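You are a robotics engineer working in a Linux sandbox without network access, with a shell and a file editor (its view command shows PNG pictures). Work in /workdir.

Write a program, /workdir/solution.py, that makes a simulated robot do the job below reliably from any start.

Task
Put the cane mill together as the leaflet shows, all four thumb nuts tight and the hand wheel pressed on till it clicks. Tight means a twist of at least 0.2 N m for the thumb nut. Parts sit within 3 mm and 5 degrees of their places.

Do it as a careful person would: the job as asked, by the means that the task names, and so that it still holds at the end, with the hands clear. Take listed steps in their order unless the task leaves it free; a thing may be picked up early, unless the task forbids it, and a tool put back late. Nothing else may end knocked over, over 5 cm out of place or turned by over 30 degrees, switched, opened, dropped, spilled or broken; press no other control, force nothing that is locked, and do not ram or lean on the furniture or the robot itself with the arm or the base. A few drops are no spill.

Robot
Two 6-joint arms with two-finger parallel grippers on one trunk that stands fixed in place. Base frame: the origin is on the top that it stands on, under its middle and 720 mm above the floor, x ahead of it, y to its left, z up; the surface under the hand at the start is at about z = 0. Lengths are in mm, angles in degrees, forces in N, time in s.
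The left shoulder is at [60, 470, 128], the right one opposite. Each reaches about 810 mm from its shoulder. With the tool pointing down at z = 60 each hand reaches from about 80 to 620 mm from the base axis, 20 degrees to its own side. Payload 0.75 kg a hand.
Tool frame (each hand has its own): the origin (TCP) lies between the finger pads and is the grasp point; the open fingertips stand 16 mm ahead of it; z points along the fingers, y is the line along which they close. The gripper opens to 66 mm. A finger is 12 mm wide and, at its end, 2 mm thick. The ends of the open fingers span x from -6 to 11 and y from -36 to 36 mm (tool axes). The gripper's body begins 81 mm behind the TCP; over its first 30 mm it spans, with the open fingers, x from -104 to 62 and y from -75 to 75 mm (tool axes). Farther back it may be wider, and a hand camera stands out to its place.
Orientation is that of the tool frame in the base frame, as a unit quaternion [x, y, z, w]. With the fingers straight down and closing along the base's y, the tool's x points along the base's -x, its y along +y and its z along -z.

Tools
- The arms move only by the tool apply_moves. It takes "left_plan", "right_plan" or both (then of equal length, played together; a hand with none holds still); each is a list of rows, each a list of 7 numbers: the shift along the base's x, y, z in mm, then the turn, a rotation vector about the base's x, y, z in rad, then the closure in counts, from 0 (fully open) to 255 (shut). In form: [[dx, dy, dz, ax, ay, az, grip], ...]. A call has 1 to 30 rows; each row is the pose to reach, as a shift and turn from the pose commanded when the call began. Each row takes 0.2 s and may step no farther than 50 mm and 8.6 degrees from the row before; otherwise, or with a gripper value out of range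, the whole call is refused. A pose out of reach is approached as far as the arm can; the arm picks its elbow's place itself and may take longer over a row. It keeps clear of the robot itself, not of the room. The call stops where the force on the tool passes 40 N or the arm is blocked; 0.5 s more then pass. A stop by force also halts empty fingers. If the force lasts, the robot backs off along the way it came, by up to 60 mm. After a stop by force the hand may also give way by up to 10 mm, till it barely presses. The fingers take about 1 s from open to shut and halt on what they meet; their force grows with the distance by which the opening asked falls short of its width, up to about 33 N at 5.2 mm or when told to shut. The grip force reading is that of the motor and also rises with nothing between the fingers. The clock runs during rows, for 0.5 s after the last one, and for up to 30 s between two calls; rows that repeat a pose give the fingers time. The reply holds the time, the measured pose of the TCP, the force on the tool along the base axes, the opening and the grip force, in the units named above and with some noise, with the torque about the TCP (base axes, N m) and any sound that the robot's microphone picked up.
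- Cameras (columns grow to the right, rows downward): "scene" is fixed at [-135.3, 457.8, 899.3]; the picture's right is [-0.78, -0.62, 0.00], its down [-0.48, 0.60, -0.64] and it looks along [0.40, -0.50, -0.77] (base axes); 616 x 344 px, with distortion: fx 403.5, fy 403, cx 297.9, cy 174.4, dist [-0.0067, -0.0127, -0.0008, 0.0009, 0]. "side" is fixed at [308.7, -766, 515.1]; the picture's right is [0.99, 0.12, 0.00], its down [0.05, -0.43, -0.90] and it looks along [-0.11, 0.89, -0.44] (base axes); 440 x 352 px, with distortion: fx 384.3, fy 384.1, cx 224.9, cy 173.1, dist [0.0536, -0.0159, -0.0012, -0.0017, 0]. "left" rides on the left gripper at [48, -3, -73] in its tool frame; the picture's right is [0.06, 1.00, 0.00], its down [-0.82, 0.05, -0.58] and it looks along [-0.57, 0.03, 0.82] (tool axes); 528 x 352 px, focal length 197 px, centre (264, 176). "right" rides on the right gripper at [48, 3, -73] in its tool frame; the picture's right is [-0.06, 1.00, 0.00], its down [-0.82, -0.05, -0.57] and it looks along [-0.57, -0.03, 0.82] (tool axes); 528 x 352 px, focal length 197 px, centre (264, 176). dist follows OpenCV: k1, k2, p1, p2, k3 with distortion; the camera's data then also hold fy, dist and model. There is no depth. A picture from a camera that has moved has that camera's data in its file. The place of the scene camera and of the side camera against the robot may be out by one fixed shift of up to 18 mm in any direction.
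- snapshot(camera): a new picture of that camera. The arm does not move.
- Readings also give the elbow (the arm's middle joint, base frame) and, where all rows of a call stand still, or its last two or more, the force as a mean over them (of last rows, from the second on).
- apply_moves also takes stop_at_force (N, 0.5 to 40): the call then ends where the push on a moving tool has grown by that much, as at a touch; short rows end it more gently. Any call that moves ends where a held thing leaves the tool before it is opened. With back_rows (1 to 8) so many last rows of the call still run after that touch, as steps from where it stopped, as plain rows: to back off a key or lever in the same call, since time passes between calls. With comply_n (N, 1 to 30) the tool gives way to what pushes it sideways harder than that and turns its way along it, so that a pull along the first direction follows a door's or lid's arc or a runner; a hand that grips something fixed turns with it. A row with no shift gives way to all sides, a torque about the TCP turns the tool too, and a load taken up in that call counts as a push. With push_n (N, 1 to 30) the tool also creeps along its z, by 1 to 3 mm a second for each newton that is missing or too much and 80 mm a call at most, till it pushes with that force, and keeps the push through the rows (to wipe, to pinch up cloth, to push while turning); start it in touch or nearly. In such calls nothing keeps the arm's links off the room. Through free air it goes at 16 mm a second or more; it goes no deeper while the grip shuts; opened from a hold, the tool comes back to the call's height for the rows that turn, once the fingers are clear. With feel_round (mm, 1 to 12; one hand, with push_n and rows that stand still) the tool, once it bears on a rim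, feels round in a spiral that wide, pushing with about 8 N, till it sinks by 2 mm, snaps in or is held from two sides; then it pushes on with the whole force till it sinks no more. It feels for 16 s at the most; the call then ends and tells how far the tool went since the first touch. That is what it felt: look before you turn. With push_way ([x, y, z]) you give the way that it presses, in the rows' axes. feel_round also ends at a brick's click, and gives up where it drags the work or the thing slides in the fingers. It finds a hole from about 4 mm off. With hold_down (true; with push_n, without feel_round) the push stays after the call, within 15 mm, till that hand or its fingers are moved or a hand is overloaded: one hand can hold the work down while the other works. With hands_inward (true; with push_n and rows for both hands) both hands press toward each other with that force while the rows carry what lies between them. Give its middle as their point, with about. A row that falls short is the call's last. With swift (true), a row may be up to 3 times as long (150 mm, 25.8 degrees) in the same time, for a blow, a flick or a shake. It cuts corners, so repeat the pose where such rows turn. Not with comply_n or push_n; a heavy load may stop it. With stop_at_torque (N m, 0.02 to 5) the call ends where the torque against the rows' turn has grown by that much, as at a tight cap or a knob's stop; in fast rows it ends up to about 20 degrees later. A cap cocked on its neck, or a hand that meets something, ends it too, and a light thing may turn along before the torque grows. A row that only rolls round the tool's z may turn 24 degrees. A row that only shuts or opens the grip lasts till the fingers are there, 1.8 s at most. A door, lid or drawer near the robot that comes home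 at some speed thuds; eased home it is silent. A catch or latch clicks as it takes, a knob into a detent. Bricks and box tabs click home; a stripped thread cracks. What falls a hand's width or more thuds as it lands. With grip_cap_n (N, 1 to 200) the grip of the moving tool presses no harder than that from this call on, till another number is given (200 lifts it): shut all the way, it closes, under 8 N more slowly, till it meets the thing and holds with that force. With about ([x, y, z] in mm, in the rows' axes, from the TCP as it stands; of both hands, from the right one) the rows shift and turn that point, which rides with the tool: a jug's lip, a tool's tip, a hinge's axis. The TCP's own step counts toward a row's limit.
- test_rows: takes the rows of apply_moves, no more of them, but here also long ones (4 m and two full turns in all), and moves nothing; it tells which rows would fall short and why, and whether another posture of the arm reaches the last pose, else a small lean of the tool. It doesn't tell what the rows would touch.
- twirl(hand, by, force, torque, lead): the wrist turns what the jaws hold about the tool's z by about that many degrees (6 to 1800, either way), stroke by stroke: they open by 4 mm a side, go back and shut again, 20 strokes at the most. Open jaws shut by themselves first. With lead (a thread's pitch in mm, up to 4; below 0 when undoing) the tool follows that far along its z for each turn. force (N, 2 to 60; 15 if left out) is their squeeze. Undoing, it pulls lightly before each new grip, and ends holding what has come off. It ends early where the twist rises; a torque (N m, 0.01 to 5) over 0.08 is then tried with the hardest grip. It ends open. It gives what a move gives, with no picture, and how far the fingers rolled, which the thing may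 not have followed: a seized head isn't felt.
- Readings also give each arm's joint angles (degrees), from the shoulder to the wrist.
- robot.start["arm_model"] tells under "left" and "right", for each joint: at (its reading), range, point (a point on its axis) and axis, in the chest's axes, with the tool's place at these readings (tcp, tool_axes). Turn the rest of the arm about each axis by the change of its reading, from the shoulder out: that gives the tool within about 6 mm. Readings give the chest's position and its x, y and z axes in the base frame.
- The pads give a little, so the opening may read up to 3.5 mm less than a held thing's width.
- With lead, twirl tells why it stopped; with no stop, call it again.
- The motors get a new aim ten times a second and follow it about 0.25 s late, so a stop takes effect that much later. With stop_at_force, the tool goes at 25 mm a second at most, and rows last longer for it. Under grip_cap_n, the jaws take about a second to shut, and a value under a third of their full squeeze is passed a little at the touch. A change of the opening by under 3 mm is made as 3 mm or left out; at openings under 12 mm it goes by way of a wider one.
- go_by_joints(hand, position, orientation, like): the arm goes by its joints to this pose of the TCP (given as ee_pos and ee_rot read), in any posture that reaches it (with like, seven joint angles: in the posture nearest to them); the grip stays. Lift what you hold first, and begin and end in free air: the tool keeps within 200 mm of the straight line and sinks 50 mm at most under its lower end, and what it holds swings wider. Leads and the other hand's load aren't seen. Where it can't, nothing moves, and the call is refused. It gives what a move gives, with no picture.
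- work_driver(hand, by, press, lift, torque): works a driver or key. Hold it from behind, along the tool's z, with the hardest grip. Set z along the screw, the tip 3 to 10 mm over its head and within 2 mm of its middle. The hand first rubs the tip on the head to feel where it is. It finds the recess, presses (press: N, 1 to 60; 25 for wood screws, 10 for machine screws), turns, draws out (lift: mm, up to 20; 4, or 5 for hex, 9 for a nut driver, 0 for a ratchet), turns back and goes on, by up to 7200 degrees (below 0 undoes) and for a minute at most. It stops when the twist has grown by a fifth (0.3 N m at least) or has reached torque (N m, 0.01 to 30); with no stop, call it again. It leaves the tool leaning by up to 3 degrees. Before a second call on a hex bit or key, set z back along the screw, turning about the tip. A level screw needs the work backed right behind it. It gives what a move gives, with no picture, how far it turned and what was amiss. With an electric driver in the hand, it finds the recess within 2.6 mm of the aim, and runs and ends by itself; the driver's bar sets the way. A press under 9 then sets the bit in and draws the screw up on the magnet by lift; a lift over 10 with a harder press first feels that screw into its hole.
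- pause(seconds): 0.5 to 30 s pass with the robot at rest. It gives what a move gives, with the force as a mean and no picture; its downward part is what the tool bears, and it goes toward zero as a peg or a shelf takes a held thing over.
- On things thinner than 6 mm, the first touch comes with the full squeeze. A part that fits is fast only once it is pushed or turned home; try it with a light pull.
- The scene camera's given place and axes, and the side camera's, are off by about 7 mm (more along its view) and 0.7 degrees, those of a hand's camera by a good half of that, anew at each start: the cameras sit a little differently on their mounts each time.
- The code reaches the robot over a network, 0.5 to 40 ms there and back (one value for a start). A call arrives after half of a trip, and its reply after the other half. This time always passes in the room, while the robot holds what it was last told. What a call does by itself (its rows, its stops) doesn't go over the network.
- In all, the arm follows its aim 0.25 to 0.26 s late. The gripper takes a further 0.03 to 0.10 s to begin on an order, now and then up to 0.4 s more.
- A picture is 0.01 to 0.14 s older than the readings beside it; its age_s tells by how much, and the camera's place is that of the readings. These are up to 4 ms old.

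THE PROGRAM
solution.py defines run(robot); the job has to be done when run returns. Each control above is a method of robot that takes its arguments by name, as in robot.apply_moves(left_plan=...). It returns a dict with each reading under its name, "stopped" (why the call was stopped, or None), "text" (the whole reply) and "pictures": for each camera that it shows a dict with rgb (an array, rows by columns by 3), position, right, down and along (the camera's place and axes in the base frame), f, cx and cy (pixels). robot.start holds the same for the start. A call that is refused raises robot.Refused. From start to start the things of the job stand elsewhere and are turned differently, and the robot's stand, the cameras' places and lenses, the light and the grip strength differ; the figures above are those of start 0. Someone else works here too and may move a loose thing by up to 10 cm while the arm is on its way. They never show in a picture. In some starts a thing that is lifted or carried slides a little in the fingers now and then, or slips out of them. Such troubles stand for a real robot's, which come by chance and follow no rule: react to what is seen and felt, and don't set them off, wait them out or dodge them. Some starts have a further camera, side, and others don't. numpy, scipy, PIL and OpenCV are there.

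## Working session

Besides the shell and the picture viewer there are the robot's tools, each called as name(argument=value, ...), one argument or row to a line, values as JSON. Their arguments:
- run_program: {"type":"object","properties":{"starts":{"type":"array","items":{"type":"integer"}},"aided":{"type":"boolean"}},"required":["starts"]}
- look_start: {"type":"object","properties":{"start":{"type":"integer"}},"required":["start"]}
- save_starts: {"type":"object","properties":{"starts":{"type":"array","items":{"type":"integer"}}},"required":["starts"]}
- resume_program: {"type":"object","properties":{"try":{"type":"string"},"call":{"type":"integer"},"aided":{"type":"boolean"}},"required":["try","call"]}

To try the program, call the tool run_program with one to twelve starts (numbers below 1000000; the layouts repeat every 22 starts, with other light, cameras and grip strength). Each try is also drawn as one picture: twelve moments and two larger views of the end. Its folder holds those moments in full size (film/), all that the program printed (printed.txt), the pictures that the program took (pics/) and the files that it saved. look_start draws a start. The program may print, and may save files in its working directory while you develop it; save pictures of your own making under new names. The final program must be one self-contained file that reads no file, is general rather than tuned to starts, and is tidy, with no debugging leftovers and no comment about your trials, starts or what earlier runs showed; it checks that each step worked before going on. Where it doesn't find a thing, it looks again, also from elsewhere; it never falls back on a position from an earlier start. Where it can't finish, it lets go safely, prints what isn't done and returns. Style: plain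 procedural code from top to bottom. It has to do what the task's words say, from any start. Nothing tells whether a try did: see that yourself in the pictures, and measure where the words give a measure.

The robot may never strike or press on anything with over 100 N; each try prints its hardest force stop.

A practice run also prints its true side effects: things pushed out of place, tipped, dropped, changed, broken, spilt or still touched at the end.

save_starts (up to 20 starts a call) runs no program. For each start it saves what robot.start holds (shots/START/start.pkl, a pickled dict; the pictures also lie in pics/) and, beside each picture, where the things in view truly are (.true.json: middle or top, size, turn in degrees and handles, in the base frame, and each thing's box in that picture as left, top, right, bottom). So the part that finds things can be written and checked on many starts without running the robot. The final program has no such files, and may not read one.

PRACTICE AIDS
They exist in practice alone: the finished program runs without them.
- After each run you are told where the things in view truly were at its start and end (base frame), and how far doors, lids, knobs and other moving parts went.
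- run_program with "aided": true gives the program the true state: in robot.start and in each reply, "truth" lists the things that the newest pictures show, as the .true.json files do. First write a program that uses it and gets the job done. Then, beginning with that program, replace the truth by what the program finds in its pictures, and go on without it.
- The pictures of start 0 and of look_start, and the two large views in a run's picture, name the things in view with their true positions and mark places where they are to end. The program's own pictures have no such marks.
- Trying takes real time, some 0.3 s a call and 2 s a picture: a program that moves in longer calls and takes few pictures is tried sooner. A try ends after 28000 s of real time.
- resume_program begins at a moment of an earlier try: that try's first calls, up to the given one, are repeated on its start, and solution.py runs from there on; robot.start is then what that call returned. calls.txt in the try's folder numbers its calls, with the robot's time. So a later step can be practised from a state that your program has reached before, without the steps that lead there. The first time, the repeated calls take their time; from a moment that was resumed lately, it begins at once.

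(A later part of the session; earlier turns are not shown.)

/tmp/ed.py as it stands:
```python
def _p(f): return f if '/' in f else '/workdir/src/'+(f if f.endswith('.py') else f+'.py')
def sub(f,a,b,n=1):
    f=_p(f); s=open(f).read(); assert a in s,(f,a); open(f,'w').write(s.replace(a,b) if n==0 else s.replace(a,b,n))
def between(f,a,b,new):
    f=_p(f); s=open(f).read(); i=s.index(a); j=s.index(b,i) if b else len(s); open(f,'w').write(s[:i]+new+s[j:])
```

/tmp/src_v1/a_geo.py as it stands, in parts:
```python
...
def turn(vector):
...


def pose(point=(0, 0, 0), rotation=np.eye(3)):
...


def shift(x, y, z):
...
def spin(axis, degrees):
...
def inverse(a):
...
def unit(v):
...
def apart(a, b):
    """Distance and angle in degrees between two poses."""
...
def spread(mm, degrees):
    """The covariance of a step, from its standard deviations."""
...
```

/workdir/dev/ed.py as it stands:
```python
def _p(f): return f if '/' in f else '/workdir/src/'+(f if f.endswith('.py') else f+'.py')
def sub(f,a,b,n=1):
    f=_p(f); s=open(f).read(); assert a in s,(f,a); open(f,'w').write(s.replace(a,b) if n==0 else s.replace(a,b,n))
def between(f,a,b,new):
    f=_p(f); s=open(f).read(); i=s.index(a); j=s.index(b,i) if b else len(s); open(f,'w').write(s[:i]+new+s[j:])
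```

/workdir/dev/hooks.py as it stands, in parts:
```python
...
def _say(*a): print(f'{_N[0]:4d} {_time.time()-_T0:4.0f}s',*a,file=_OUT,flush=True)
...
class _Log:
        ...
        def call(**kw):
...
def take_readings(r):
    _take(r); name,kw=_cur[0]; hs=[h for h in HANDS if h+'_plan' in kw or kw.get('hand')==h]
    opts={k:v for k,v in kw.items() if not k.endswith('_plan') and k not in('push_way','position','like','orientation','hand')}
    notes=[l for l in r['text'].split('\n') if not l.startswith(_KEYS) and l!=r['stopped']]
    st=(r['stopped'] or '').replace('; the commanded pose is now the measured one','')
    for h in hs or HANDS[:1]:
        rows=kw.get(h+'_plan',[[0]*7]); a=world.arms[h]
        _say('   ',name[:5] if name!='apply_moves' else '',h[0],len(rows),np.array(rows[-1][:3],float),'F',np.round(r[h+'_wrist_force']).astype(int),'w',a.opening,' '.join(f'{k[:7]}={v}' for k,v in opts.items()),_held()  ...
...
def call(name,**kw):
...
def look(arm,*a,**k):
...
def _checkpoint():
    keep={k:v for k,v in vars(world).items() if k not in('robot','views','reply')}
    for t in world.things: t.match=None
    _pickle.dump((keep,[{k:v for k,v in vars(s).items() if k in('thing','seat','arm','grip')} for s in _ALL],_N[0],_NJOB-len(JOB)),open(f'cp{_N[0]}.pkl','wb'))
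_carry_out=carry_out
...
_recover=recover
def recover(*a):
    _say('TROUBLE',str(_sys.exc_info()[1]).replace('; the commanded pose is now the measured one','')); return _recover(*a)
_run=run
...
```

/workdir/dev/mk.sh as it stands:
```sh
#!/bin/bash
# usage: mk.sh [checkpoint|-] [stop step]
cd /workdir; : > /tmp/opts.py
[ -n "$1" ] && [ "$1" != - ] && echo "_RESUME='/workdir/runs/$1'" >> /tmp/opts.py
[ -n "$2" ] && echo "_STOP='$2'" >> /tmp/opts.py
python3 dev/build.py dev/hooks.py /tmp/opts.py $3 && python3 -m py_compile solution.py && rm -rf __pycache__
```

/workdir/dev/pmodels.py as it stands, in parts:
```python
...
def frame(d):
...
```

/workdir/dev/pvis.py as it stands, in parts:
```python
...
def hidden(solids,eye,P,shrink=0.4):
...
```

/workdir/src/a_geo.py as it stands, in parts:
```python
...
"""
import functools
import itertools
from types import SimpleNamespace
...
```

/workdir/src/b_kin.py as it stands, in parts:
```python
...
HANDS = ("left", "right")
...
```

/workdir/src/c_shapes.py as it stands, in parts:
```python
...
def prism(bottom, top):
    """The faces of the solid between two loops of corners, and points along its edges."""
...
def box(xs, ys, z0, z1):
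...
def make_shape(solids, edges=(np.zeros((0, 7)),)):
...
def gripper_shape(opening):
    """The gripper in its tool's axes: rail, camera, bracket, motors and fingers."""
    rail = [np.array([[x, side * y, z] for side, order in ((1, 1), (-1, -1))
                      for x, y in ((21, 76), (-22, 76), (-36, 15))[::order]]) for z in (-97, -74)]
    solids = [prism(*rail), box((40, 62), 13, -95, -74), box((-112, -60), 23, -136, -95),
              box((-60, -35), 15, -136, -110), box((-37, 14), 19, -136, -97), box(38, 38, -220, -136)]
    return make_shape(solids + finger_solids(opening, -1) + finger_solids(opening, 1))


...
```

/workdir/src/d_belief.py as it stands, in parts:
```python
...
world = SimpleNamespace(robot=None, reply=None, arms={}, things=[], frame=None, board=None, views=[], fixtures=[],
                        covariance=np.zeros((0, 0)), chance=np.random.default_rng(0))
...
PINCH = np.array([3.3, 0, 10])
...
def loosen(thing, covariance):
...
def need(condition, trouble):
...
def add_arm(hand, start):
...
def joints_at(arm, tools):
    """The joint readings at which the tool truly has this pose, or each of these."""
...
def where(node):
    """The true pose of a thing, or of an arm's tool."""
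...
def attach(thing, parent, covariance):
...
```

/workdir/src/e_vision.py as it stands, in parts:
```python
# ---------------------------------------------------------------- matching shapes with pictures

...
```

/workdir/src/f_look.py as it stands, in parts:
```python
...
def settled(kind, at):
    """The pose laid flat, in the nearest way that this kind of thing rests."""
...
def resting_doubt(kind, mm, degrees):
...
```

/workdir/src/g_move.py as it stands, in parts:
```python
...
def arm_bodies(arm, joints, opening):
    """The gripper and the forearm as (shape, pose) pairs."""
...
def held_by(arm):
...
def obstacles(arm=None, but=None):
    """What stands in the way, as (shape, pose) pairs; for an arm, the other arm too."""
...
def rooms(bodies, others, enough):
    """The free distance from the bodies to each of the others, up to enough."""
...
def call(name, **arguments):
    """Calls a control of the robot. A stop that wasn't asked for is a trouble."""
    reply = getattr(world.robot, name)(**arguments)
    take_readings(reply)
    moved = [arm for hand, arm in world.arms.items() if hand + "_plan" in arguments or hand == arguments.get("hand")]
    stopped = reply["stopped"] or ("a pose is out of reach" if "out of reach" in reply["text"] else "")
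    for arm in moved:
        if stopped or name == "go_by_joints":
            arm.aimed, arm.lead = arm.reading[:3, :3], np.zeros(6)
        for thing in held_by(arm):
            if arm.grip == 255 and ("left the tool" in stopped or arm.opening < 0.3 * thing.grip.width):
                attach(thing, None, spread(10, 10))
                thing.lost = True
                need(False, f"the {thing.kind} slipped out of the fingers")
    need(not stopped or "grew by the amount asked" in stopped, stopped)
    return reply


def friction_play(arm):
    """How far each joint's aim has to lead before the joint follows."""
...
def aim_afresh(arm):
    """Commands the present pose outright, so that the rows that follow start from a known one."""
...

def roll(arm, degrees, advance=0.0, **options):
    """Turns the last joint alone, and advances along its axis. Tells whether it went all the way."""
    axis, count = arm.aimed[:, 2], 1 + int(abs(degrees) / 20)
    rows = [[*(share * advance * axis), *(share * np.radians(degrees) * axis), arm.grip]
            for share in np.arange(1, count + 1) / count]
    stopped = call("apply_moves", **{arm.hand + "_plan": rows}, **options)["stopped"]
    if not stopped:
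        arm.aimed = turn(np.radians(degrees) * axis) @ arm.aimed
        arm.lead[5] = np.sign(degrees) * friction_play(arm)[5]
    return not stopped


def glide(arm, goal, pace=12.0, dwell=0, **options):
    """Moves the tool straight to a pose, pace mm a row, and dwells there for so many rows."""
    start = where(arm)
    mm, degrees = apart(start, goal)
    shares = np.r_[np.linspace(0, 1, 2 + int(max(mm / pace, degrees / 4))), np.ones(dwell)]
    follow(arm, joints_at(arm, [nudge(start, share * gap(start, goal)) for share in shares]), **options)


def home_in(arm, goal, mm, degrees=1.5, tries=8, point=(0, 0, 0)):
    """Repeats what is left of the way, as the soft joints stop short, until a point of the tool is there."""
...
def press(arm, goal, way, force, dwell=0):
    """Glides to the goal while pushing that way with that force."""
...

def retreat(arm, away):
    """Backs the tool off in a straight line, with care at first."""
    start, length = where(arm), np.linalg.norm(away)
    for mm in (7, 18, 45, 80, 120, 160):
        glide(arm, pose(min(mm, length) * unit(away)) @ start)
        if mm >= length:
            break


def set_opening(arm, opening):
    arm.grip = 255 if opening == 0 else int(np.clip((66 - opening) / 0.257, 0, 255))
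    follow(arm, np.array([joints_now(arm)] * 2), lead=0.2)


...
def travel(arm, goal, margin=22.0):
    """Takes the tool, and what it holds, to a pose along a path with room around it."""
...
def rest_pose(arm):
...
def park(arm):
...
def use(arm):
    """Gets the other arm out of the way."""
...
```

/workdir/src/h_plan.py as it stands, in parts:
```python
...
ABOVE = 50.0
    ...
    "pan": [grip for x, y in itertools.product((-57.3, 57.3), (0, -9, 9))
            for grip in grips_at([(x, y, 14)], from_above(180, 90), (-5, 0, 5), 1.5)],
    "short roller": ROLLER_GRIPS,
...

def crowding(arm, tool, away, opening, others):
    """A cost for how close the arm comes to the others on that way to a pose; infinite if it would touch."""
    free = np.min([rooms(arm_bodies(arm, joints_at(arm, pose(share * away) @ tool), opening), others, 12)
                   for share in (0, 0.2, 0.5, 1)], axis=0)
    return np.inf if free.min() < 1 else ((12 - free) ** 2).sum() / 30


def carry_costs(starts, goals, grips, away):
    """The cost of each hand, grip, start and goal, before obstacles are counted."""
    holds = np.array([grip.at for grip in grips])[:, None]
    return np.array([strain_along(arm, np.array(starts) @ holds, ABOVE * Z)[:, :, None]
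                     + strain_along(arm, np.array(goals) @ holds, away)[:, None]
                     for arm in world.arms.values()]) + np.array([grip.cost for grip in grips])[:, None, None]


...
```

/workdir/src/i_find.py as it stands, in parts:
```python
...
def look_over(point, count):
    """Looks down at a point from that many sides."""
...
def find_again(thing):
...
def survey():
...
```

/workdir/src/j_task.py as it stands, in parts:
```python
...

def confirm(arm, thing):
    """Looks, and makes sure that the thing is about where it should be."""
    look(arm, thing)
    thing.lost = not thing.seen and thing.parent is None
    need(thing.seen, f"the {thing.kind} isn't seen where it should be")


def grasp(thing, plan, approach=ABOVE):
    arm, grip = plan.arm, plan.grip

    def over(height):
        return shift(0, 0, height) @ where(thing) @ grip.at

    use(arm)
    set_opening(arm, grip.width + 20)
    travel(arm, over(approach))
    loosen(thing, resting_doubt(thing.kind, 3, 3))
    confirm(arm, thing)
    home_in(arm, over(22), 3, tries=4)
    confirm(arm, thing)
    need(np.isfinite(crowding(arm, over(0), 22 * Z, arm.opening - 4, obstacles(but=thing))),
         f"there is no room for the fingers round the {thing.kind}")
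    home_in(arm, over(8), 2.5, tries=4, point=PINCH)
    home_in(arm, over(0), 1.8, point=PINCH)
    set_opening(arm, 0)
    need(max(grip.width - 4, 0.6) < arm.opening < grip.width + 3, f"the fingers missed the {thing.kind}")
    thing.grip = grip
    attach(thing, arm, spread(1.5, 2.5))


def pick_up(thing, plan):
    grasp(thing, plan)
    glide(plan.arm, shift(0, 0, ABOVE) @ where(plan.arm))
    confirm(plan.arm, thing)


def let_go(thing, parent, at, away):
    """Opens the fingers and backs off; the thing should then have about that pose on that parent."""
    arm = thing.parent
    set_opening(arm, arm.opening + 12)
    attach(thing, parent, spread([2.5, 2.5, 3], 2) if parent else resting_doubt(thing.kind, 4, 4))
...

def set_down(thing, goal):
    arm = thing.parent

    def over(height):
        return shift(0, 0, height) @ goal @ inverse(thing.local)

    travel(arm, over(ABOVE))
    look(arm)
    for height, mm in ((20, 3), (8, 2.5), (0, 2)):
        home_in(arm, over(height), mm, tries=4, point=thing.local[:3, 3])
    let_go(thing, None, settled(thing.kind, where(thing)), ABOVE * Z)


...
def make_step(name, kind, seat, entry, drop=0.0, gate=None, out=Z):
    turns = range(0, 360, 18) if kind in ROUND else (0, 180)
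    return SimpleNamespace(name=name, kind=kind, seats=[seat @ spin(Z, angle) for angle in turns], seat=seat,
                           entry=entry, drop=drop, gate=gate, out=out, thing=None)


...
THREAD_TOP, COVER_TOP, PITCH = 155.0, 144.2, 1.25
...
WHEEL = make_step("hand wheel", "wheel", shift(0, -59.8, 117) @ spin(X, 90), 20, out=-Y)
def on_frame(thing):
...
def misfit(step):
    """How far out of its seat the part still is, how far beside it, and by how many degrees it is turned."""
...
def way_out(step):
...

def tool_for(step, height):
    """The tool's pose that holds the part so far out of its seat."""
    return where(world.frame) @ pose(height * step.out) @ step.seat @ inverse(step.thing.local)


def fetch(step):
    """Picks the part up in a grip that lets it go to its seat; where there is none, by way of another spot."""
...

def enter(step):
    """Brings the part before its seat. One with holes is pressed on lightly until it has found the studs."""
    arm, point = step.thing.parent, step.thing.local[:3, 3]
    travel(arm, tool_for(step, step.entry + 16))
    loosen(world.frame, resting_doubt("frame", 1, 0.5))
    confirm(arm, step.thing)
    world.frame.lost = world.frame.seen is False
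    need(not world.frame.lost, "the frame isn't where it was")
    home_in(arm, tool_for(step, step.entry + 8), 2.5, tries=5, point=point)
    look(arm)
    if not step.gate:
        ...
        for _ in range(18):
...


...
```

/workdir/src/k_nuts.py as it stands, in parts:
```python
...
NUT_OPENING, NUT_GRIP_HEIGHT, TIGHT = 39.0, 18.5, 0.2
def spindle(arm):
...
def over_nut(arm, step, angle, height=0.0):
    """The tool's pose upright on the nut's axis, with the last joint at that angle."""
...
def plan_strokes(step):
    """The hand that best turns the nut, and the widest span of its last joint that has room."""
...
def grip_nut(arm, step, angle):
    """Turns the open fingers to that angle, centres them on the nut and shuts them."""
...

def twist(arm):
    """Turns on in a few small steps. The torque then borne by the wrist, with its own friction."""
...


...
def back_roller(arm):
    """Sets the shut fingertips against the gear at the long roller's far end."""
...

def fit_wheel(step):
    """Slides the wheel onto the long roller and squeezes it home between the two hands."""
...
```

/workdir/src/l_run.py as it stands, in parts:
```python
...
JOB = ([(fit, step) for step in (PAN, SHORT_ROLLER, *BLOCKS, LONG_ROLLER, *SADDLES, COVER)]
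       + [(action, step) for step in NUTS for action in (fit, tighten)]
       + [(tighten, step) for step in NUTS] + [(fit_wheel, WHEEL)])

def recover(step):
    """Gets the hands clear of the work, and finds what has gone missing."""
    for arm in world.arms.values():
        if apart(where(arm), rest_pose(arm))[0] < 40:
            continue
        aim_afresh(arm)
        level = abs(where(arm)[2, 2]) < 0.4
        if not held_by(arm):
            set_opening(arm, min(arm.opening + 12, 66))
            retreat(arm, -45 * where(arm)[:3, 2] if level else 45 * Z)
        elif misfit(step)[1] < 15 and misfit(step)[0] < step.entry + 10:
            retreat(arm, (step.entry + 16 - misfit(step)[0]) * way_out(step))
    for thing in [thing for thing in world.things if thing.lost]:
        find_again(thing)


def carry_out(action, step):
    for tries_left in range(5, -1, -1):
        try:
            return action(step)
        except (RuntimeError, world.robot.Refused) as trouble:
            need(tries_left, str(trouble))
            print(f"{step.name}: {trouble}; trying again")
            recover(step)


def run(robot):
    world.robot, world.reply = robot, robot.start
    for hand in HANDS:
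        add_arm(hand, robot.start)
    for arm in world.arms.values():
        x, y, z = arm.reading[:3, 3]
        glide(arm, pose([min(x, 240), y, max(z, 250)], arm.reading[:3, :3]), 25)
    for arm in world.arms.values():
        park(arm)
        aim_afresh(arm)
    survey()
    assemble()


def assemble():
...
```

```bash
cd /workdir/dev; cat > /tmp/e2.py <<'E'
from ed import *
sub('a_geo','import functools\n','import contextlib\nimport functools\n')
sub('c_shapes','''((21, 76), (-22, 76), (-36, 15))''','''((23.5, 76), (-22, 76), (-44, 15))''')
sub('c_shapes','''box((-37, 14), 19, -136, -97), box(38, 38, -220, -136)]''','''box((-37, 14), 19, -136, -97), box(29, 29, -136, -123),
              box(38, 38, -220, -136)]''')
sub('h_plan','[(x, y, 14)]','[(x, y, 17.5)]')
sub('g_move','"grew by the amount asked" in stopped','"asked" in stopped')
between('g_move','def roll(','def glide(','''def roll(arm, degrees, advance=0.0, pace=20.0, **options):
    """Turns the last joint alone, pace degrees a row, and advances along its axis. Tells whether it went all the way."""
    axis, count = arm.aimed[:, 2], 1 + int(abs(degrees) / pace)
    rows = [[*(share * advance * axis), *(share * np.radians(degrees) * axis), arm.grip]
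            for share in np.arange(1, count + 1) / count]
    stopped = call("apply_moves", **{arm.hand + "_plan": rows}, **options)["stopped"]
    if not stopped:
        arm.aimed = turn(np.radians(degrees) * axis) @ arm.aimed
        arm.lead[5] = np.sign(degrees) * friction_play(arm)[5]
    return not stopped


''')
between('g_move','def retreat(','def set_opening(','''def retreat(arm, away):
    """Backs the tool off in a straight line, with care at first, and no farther than it reaches."""
    start, length = where(arm), np.linalg.norm(away)
    for mm in [mm for mm in (7, 18, 45, 80, 120, 160) if mm < length] + [length]:
        goal = pose(mm * unit(away)) @ start
        if joints_at(arm, goal)[2] > np.radians(25):
            glide(arm, goal)


''')
between('h_plan','def crowding(','def carry_costs(','''def clearances(arm, tool, away, opening, others):
    """How close the arm comes to each of the others on that way to a pose, up to 12 mm."""
    return np.min([rooms(arm_bodies(arm, joints_at(arm, pose(share * away) @ tool), opening), others, 12)
                   for share in (0, 0.2, 0.5, 1)], axis=0)


def crowding(arm, tool, away, opening, others):
    """A cost for small clearances; infinite if the arm would touch."""
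    free = clearances(arm, tool, away, opening, others)
    return np.inf if free.min() < 1 else ((12 - free) ** 2).sum() / 30


''')
between('j_task','def confirm(','def set_down(','''def confirm(arm, thing):
    """Looks, and makes sure that the thing is about where it should be. One that is held or fitted may be hidden."""
    look(arm, thing)
    if not thing.seen and (thing.seen is False or thing.parent is None):
        thing.lost = thing.parent is None
        raise RuntimeError(f"the {thing.kind} isn't seen where it should be")


def grasp(thing, plan, approach=ABOVE):
    arm, grip = plan.arm, plan.grip

    def over(height):
        return shift(0, 0, height) @ where(thing) @ grip.at

    use(arm)
    set_opening(arm, grip.width + 20)
    travel(arm, over(approach))
    if thing.parent is None:
        loosen(thing, resting_doubt(thing.kind, 3, 3))
    confirm(arm, thing)
    for height in np.arange(22, approach - 10, 25)[::-1]:
        home_in(arm, over(height), 3, tries=4)
    confirm(arm, thing)
    need(clearances(arm, over(0), 22 * Z, arm.opening - 4, obstacles(but=thing)).min() > 0,
         f"there is no room for the fingers round the {thing.kind}")
    home_in(arm, over(8), 2.5, tries=4, point=PINCH)
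    home_in(arm, over(0), 1.8, point=PINCH)
    set_opening(arm, 0)
    need(max(grip.width - 4, 0.6) < arm.opening < grip.width + 3, f"the fingers missed the {thing.kind}")
    thing.grip = grip
    attach(thing, arm, spread(1.5, 2.5))


def pick_up(thing, plan):
    grasp(thing, plan)
    thing.home = where(thing)
    glide(plan.arm, shift(0, 0, ABOVE) @ where(plan.arm))
    confirm(plan.arm, thing)


def let_go(thing, parent, at, doubt, away):
    """Opens the fingers and backs off; the thing should then have about that pose on that parent."""
    arm = thing.parent
    set_opening(arm, arm.opening + 12)
    attach(thing, parent, doubt)
    thing.local = at
    retreat(arm, away)
    look(arm, thing)


''')
sub('j_task','''let_go(thing, None, settled(thing.kind, where(thing)), ABOVE * Z)''','''let_go(thing, None, settled(thing.kind, where(thing)), resting_doubt(thing.kind, 4, 4), ABOVE * Z)''')
sub('j_task','''def tool_for(step, height):
    """The tool's pose that holds the part so far out of its seat."""
    return where(world.frame) @ pose(height * step.out) @ step.seat @ inverse(step.thing.local)
''','''def tool_for(step, height, aside=np.zeros(3)):
    """The tool's pose that holds the part so far out of its seat."""
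    return where(world.frame) @ pose(height * step.out + aside) @ step.seat @ inverse(step.thing.local)
''')
between('j_task','def enter(',None,'''def feel_in(step, depth):
    """Presses the part on lightly until it is that near its seat, trying round about where it sticks."""
    before, stuck = np.inf, 0
    for _ in range(22):
        height = misfit(step)[0]
        if height < depth:
            return True
        stuck, before = (stuck + 1 if height > before - 0.7 else 0), height
        aside = min(stuck // 3, 2) * spin(step.out, 137 * stuck)[:3, 0]
        press(step.thing.parent, tool_for(step, max(height - (1 if stuck else 3), depth - 1), aside), -way_out(step), 5)
    return False


def enter(step):
    """Brings the part before its seat. One with holes is then felt onto its studs or its shaft."""
    thing, arm = step.thing, step.thing.parent
    travel(arm, tool_for(step, step.entry + 16))
    loosen(world.frame, resting_doubt("frame", 1, 0.5))
    confirm(arm, thing)
    world.frame.lost = world.frame.seen is False
    need(not world.frame.lost, "the frame isn't where it was")
    away = (step.entry - step.drop) * way_out(step)
    if clearances(arm, tool_for(step, step.drop), away, arm.opening, obstacles(but=thing)).min() < -1.5:
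        set_down(thing, thing.home)
        raise RuntimeError(f"the {step.kind} has slid too far in the fingers")
    home_in(arm, tool_for(step, step.entry + 8), 2.5, tries=5, point=thing.local[:3, 3])
    look(arm)
    if not step.gate:
        depth = step.entry - (10 if step is WHEEL else 4.5)
        feel_in(step, depth)
        look(arm)
        need(misfit(step)[0] < depth + 1.5 and misfit(step)[1] < 3.5, f"the {step.kind} doesn't go on")


def descend(step, height):
    """Takes the part down to that height over its seat, in short stretches, feeling its way past each snag."""
    for _ in range(12):
        left = misfit(step)[0] - height
        if left < 2:
            return
        stretch = min(left, 30, 0.6 * left + 1 if left < 20 else left - 6)
        glide(step.thing.parent, tool_for(step, height + left - stretch), stop_at_force=16)
        still = misfit(step)[0] - height
        if still > max(left - 0.6 * stretch, 3) and not feel_in(step, height + max(still - 3, 2.5)):
            return


def lower(step):
    """Takes the part down to its seat. One that goes between the cheeks is lined up again just above them."""
    arm = step.thing.parent
    if step.gate and misfit(step)[0] > step.gate:
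        descend(step, step.gate)
        look(arm)
        home_in(arm, tool_for(step, step.gate), 1.8, tries=6, point=step.thing.local[:3, 3])
    descend(step, step.drop)
    look(arm)
    for _ in range(6 if "roller" in step.kind else 0):
        if misfit(step)[1] > 1.2:
            glide(arm, tool_for(step, 0.5))
    need(misfit(step)[0] < step.drop + 3.5 and misfit(step)[1] < 5, f"the {step.kind} doesn't go down")


def sits(step):
    height, beside, degrees = misfit(step)
    return abs(height) < 3.5 and beside < (2.4 if "roller" in step.kind else 3.5) and degrees < 7


def fit(step):
    """Puts a part into its seat from above, or mends how it sits there."""
    if step.thing and step.thing.parent is world.frame:
        grasp(step.thing, step, step.entry + 15)
    else:
        if not (step.thing and step.thing.parent):
            fetch(step)
        enter(step)
    step.arm, step.grip = step.thing.parent, step.thing.grip
    if step.kind != "nut":
        lower(step)
    doubt = spread([0.6, 2.0 if step.gate else 0.6, 1 + step.drop / 5], 1.5)
    let_go(step.thing, world.frame, step.seat, doubt, max(step.entry + 12 - misfit(step)[0], 35) * Z)
    if not step.thing.seen:
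        look_over(where(step.thing)[:3, 3], 1)
    need(step.thing.seen, f"the {step.kind} isn't seen in its seat")
    need(sits(step), f"the {step.kind} doesn't sit right")
''')
between('k_nuts','def twist(','# ------------------------------','''def twist(arm, steps, enough=np.inf):
    """Turns on in small steps until the wrist bears enough torque. Tells how much it bore, with its own friction."""
    torques = [0.0, 0.0]
    while len(torques) < 2 + steps and min(torques[-2:]) < enough:
        roll(arm, 3)
        torques.append(-np.dot(world.reply[arm.hand + "_moment"], arm.reading[:3, 2]))
    return np.convolve(torques, [0.5, 0.5]).max()


def tighten(step):
    """Runs the nut down stroke by stroke, then nips it up and measures the twist that it takes."""
    arm, first, last = plan_strokes(step)
    use(arm)
    set_opening(arm, NUT_OPENING)
    travel(arm, over_nut(arm, step, first, 35))
    aim_afresh(arm)
    friction = twist(arm, 4)
    confirm(arm, step.thing)
    home_in(arm, over_nut(arm, step, spindle(arm), 14), 2.5, 2.0, tries=4)
    torque, seated = 0.0, on_frame(step.thing)[2, 3] < COVER_TOP + 2.5
    for count in range(6 + 5400 // (last - first)):
        grip_nut(arm, step, first + (count % 3 * 7 if seated else 0))
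        torque = twist(arm, 7, friction + TIGHT + 0.06) - friction if seated else 0.0
        if torque < 0.07:
            angle, low = spindle(arm), on_frame(step.thing)[2, 3] < COVER_TOP + 3.5
            seated = not roll(arm, last - angle, PITCH * (last - angle) / 360, 11 if low else 20, stop_at_torque=0.15)
            step.thing.local = shift(0, 0, -PITCH * (spindle(arm) - angle) / 360) @ step.thing.local
        set_opening(arm, NUT_OPENING)
        if torque > TIGHT + 0.02:
            break
    retreat(arm, 35 * Z)
    look(arm, step.thing)
    need(torque > TIGHT + 0.02, "the nut doesn't get tight")
    need(on_frame(step.thing)[2, 3] < COVER_TOP + 3.5, "the nut binds before it is down")


''')
between('k_nuts','def fit_wheel(',None,'''def squeeze_wheel(step):
    """Slides the wheel onto the long roller and squeezes it between the two hands until it clicks."""
    arm = step.thing.parent
    other = next(other for other in world.arms.values() if other is not arm)
    enter(step)
    back_roller(other)
    for force in (6, 16, 24, 27, 30, 30):
        if not step.clicked:
            rows = {hand + "_plan": [[0, 0, 0, 0, 0, 0, 255]] * 8 for hand in HANDS}
            text = call("apply_moves", **rows, push_n=force, hands_inward=True)["text"]
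            step.clicked = any(sound in text.partition("heard:")[2] for sound in ("snap", "click"))
    aim_afresh(other)
    aim_afresh(arm)
    retreat(other, -45 * way_out(step))
    need(step.clicked, "the wheel doesn't click home")


def fit_wheel(step):
    """Presses the wheel on, and draws the long roller by it to the middle of its play."""
    if step.thing and step.thing.parent is world.frame:
        grasp(step.thing, step, step.out)
    elif not step.clicked:
        if not (step.thing and step.thing.parent):
            fetch(step)
        squeeze_wheel(step)
    step.arm, step.grip = step.thing.parent, step.thing.grip
    loosen(world.frame, resting_doubt("frame", 2, 1))
    look(step.arm)
    for _ in range(8):
        if abs(misfit(step)[0]) > 1:
            glide(step.arm, tool_for(step, 0))
    let_go(step.thing, world.frame, on_frame(step.thing), spread([1, 2, 1], 1.5), 50 * way_out(step))
    need(step.thing.seen and abs(misfit(step)[0]) < 2.4, "the wheel doesn't sit right")
''')
sub('j_task','''gate=gate, out=out, thing=None)''','''gate=gate, out=out, thing=None, clicked=False)''')
sub('j_task','''def grasp(thing, plan, approach=ABOVE):
    arm, grip = plan.arm, plan.grip

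    def over(height):
        return shift(0, 0, height) @ where(thing) @ grip.at
''','''def grasp(thing, plan, approach=ABOVE, way=Z):
    """Comes from that far along that way, looking as it goes, and shuts the fingers on the thing."""
    arm, grip = plan.arm, plan.grip

    def over(height):
        return pose(height * way) @ where(thing) @ grip.at
''')
sub('j_task','over(0), 22 * Z, arm.opening - 4','over(0), 22 * way, arm.opening - 4')
sub('k_nuts','grasp(step.thing, step, step.out)','grasp(step.thing, step, ABOVE, way_out(step))')
sub('j_task','grasp(step.thing, step, step.entry + 15)','grasp(step.thing, step, max(step.entry + 15, ABOVE))')
between('l_run','def recover(',None,'''def recover(step):
    """Gets the hands clear of the work, and finds what has gone missing."""
    for arm in world.arms.values():
        if apart(where(arm), rest_pose(arm))[0] < 40:
            continue
        aim_afresh(arm)
        if not held_by(arm):
            set_opening(arm, min(arm.opening + 12, 66))
            retreat(arm, -45 * where(arm)[:3, 2] if abs(where(arm)[2, 2]) < 0.4 else 45 * Z)
        elif misfit(step)[1] < 15 and misfit(step)[0] < step.entry + 10 and not step.clicked:
            retreat(arm, (step.entry + 16 - misfit(step)[0]) * way_out(step))
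    for thing in [thing for thing in world.things if thing.lost]:
        find_again(thing)


def carry_out(action, step):
    for attempt in range(8):
        try:
            if attempt:
                recover(step)
            return action(step)
        except (RuntimeError, world.robot.Refused) as trouble:
            print(f"{step.name}: {str(trouble).split(';')[0]}")
    raise RuntimeError(f"the {step.name} can't be finished")


def run(robot):
    world.robot, world.reply = robot, robot.start
    for hand in HANDS:
        add_arm(hand, robot.start)
    for arm in world.arms.values():
        x, y, z = arm.reading[:3, 3]
        glide(arm, pose([min(x, 240), y, max(z, 250)], arm.reading[:3, :3]), 25)
    for arm in world.arms.values():
        park(arm)
        aim_afresh(arm)
    survey()
    assemble()


def assemble():
    while JOB:
        carry_out(*JOB[0])
        JOB.pop(0)
    for arm in world.arms.values():
        park(arm)
''')
sub('/workdir/dev/hooks.py',"""st=(r['stopped'] or '').replace('; the commanded pose is now the measured one','')""","""st=(r['stopped'] or '').split(';')[0].replace('the force on the tool changed by as much as was asked','TOUCH').replace('the torque grew by the amount asked','grew').replace(' (the readings are from after the stop)','').replace('stopped in ','')""")
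sub('/workdir/dev/hooks.py',"""def recover(*a):
    _say('TROUBLE',str(_sys.exc_info()[1]).replace('; the commanded pose is now the measured one','')); return _recover(*a)""","""import builtins as _b
def print(*a):
    _say('TROUBLE' if _sys.exc_info()[1] else 'PRINT',*a)
    if not _sys.exc_info()[1]: _b.print(*a)""")
sub('/workdir/dev/hooks.py',"""k in('thing','seat','arm','grip')""","""k in('thing','seat','arm','grip','clicked')""")
sub('/workdir/dev/hooks.py',"""if k not in('push_way',""","""if k not in('push_way',""") if 0 else None
E
python3 /tmp/e2.py; cd ..; dev/mk.sh - && echo built; cd dev; cat t9.py; for i in 1 4; do python3 t9.py 028_start$i | cut -c1-200 & done; wait
```

```text
built
from lib import *
def clear(arm,tool,away,op,others):
    return np.min([rooms(arm_bodies(arm,joints_at(arm,pose(s*away)@tool),op),others,12) for s in (0,.2,.5,1)])
for f in sys.argv[1:]:
    vars(world).update(pickle.load(open(sorted(glob.glob(f'/workdir/runs/{f}/cp*.pkl'),key=lambda n:int(n.split('cp')[-1][:-4]))[0],'rb'))[0]); line=[]
    for t in world.things: t.shape=SHAPES[t.kind]
    for step in (PAN,SHORT_ROLLER,*BLOCKS,LONG_ROLLER,*SADDLES,COVER,*NUTS,WHEEL):
        t0=time.time(); frame=where(world.frame); goals=[frame@pose(step.drop*step.out)@s for s in step.seats]; away=(step.entry+15-step.drop)*way_out(step)
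        thing=step.thing=min((t for t in world.things if t.kind==step.kind and not t.parent),key=lambda t:apart(where(t),goals[0])[0]); tag=''
        p=plan_carry(thing,where(thing),goals,GRIPS[step.kind],away)
        if p is None:
            s=plan_stopover(thing,goals,GRIPS[step.kind],away); tag='S'
            if s: thing.local=s.goal; p=plan_carry(thing,where(thing),goals,GRIPS[step.kind],away); tag+=f'{s.cost:.0f}>'
        if p:
            o=obstacles(but=thing)
            tag+=f'{p.arm.hand[0]}{p.cost:.0f}/{clear(p.arm,where(thing)@p.grip.at,50*Z,p.grip.width+20,o):.0f},{clear(p.arm,p.goal@p.grip.at,away,p.grip.width+6,o):.0f}'
            if step.kind=='pan' or step is SHORT_ROLLER: T=inverse(frame)@p.goal@p.grip.at; tag+=f'{T[:2,3].round()}{np.degrees(T[:2,2]).round()}'.replace('.','')
        else: tag+='NONE'
        thing.parent=world.frame; thing.local=step.seat if step.kind!='nut' else shift(*step.seat[:2,3],COVER_TOP)
        if step.kind=='nut':
            a,f0,f1=plan_strokes(step); tag+=f'({f1-f0})'
        dt=time.time()-t0; line.append(f'{step.kind[:2]}:{tag}'+(f'[{dt:.0f}s]' if dt>3 else ''))
    print(f,' '.join(line))
028_start4 pa:l5/9,3[-57   6][ 0 -0] sh:l8/5,1[-2  3][ 9 -5] bl:S4>r3/9,8 bl:l1/12,8 lo:l2/9,9 sa:r5/8,4 sa:r3/10,6 co:r4/6,12 nu:l11/3,11(300) nu:r5/3,12(300) nu:r4/3,12(300) nu:l5/3,11(300) wh:r3/12
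028_start1 pa:l4/7,3[-57   6][ 0 -0] sh:l7/5,1[-2  3][ 9 -5] bl:S6>r5/7,8[5s] bl:l1/12,8 lo:l1/11,12 sa:r9/3,5 sa:r4/10,6 co:r4/7,12 nu:l5/3,11(300) nu:r6/3,12(300) nu:r4/3,12(300) nu:l4/3,11(300) wh:
```

```bash
cd /workdir/dev; cat > /tmp/e3.py <<'E'
from ed import *
between('c_shapes','    rail = [np.array','    return make_shape(solids + finger_solids','''    plate = [np.array([[x, side * y, z] for side in (1, -1) for x, y in ((23.5, 76), (-22, 76), (-44, 15))[::side]])
             for z in (-110, -89)]
    solids = [box((-22, 21), 76, -89, -74), prism(*plate), box((40, 62), 13, -95, -74), box((-112, -60), 23, -136, -95),
              box((-60, -35), 15, -136, -110), box(29, 29, -136, -123), box((-37, 14), 19, -136, -110),
              box(38, 38, -220, -136)]
''')
E
python3 /tmp/e3.py; cd ..; dev/mk.sh - && echo built; cd dev; (python3 t9.py 028_start{1,2,3} & python3 t9.py 028_start{4,5,6}; wait) | cut -c1-220
```

```text
built
028_start1 pa:l4/7,3[-57  -2][-0 -5] sh:l5/5,4[-2  3][ 9 -5] bl:S6>r5/7,8[5s] bl:l1/12,8 lo:l1/11,12 sa:r8/5,5 sa:r4/10,6 co:r4/7,12 nu:l6/3,11(300) nu:r6/3,12(300) nu:r4/3,12(300) nu:l4/3,11(300) wh:r3/12,11
028_start2 pa:l3/10,3[-57   6][ 0 -0] sh:l2/10,9[0 2][0 0] bl:l2/12,9 bl:l1/11,8 lo:l0/9,11 sa:S11>l9/7,5[23s] sa:r4/10,5 co:r5/6,11 nu:l5/3,12(300) nu:r6/3,12(300) nu:r5/3,12(300) nu:l4/4,11(300) wh:r3/12,11
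028_start3 pa:l3/10,3[-57   6][-0 -0] sh:l5/6,4[2 3][-9 -5] bl:l6/12,8 bl:l1/12,8 lo:l0/10,11 sa:S11>r9/7,5[19s] sa:r3/10,6 co:r4/7,12 nu:l6/3,11(300) nu:r7/3,12(300) nu:r4/3,11(300) nu:l4/3,11(300) wh:r3/12,11
028_start4 pa:l5/9,3[-57  -2][ 0 -5] sh:l7/5,4[-2  3][ 9 -5] bl:S4>r3/9,8 bl:l1/12,8 lo:l2/9,9 sa:r5/8,4 sa:r3/10,6 co:r4/6,12 nu:l12/3,11(300) nu:r5/3,11(300) nu:r4/3,12(300) nu:l5/3,11(300) wh:r3/12,11
028_start5 pa:l3/9,3[-57   6][-0 -0] sh:l4/5,4[2 3][-9 -5] bl:l1/12,10 bl:l1/12,8 lo:l0/11,11 sa:S10>l9/7,5[25s] sa:r4/10,5 co:r5/6,10 nu:l5/3,11(300) nu:l10/3,11(300) nu:r5/3,12(300) nu:l4/3,11(300) wh:r3/12,11
028_start6 pa:l3/11,3[-57   6][ 0 -0] sh:l5/5,4[2 3][-9 -5] bl:l3/12,9 bl:l1/12,8 lo:l1/8,11 sa:S12>l10/4,4[22s] sa:r3/10,6 co:r4/7,12 nu:l5/3,11(300) nu:r5/3,12(300) nu:r4/4,11(300) nu:l4/3,11(300) wh:r3/12,11
```

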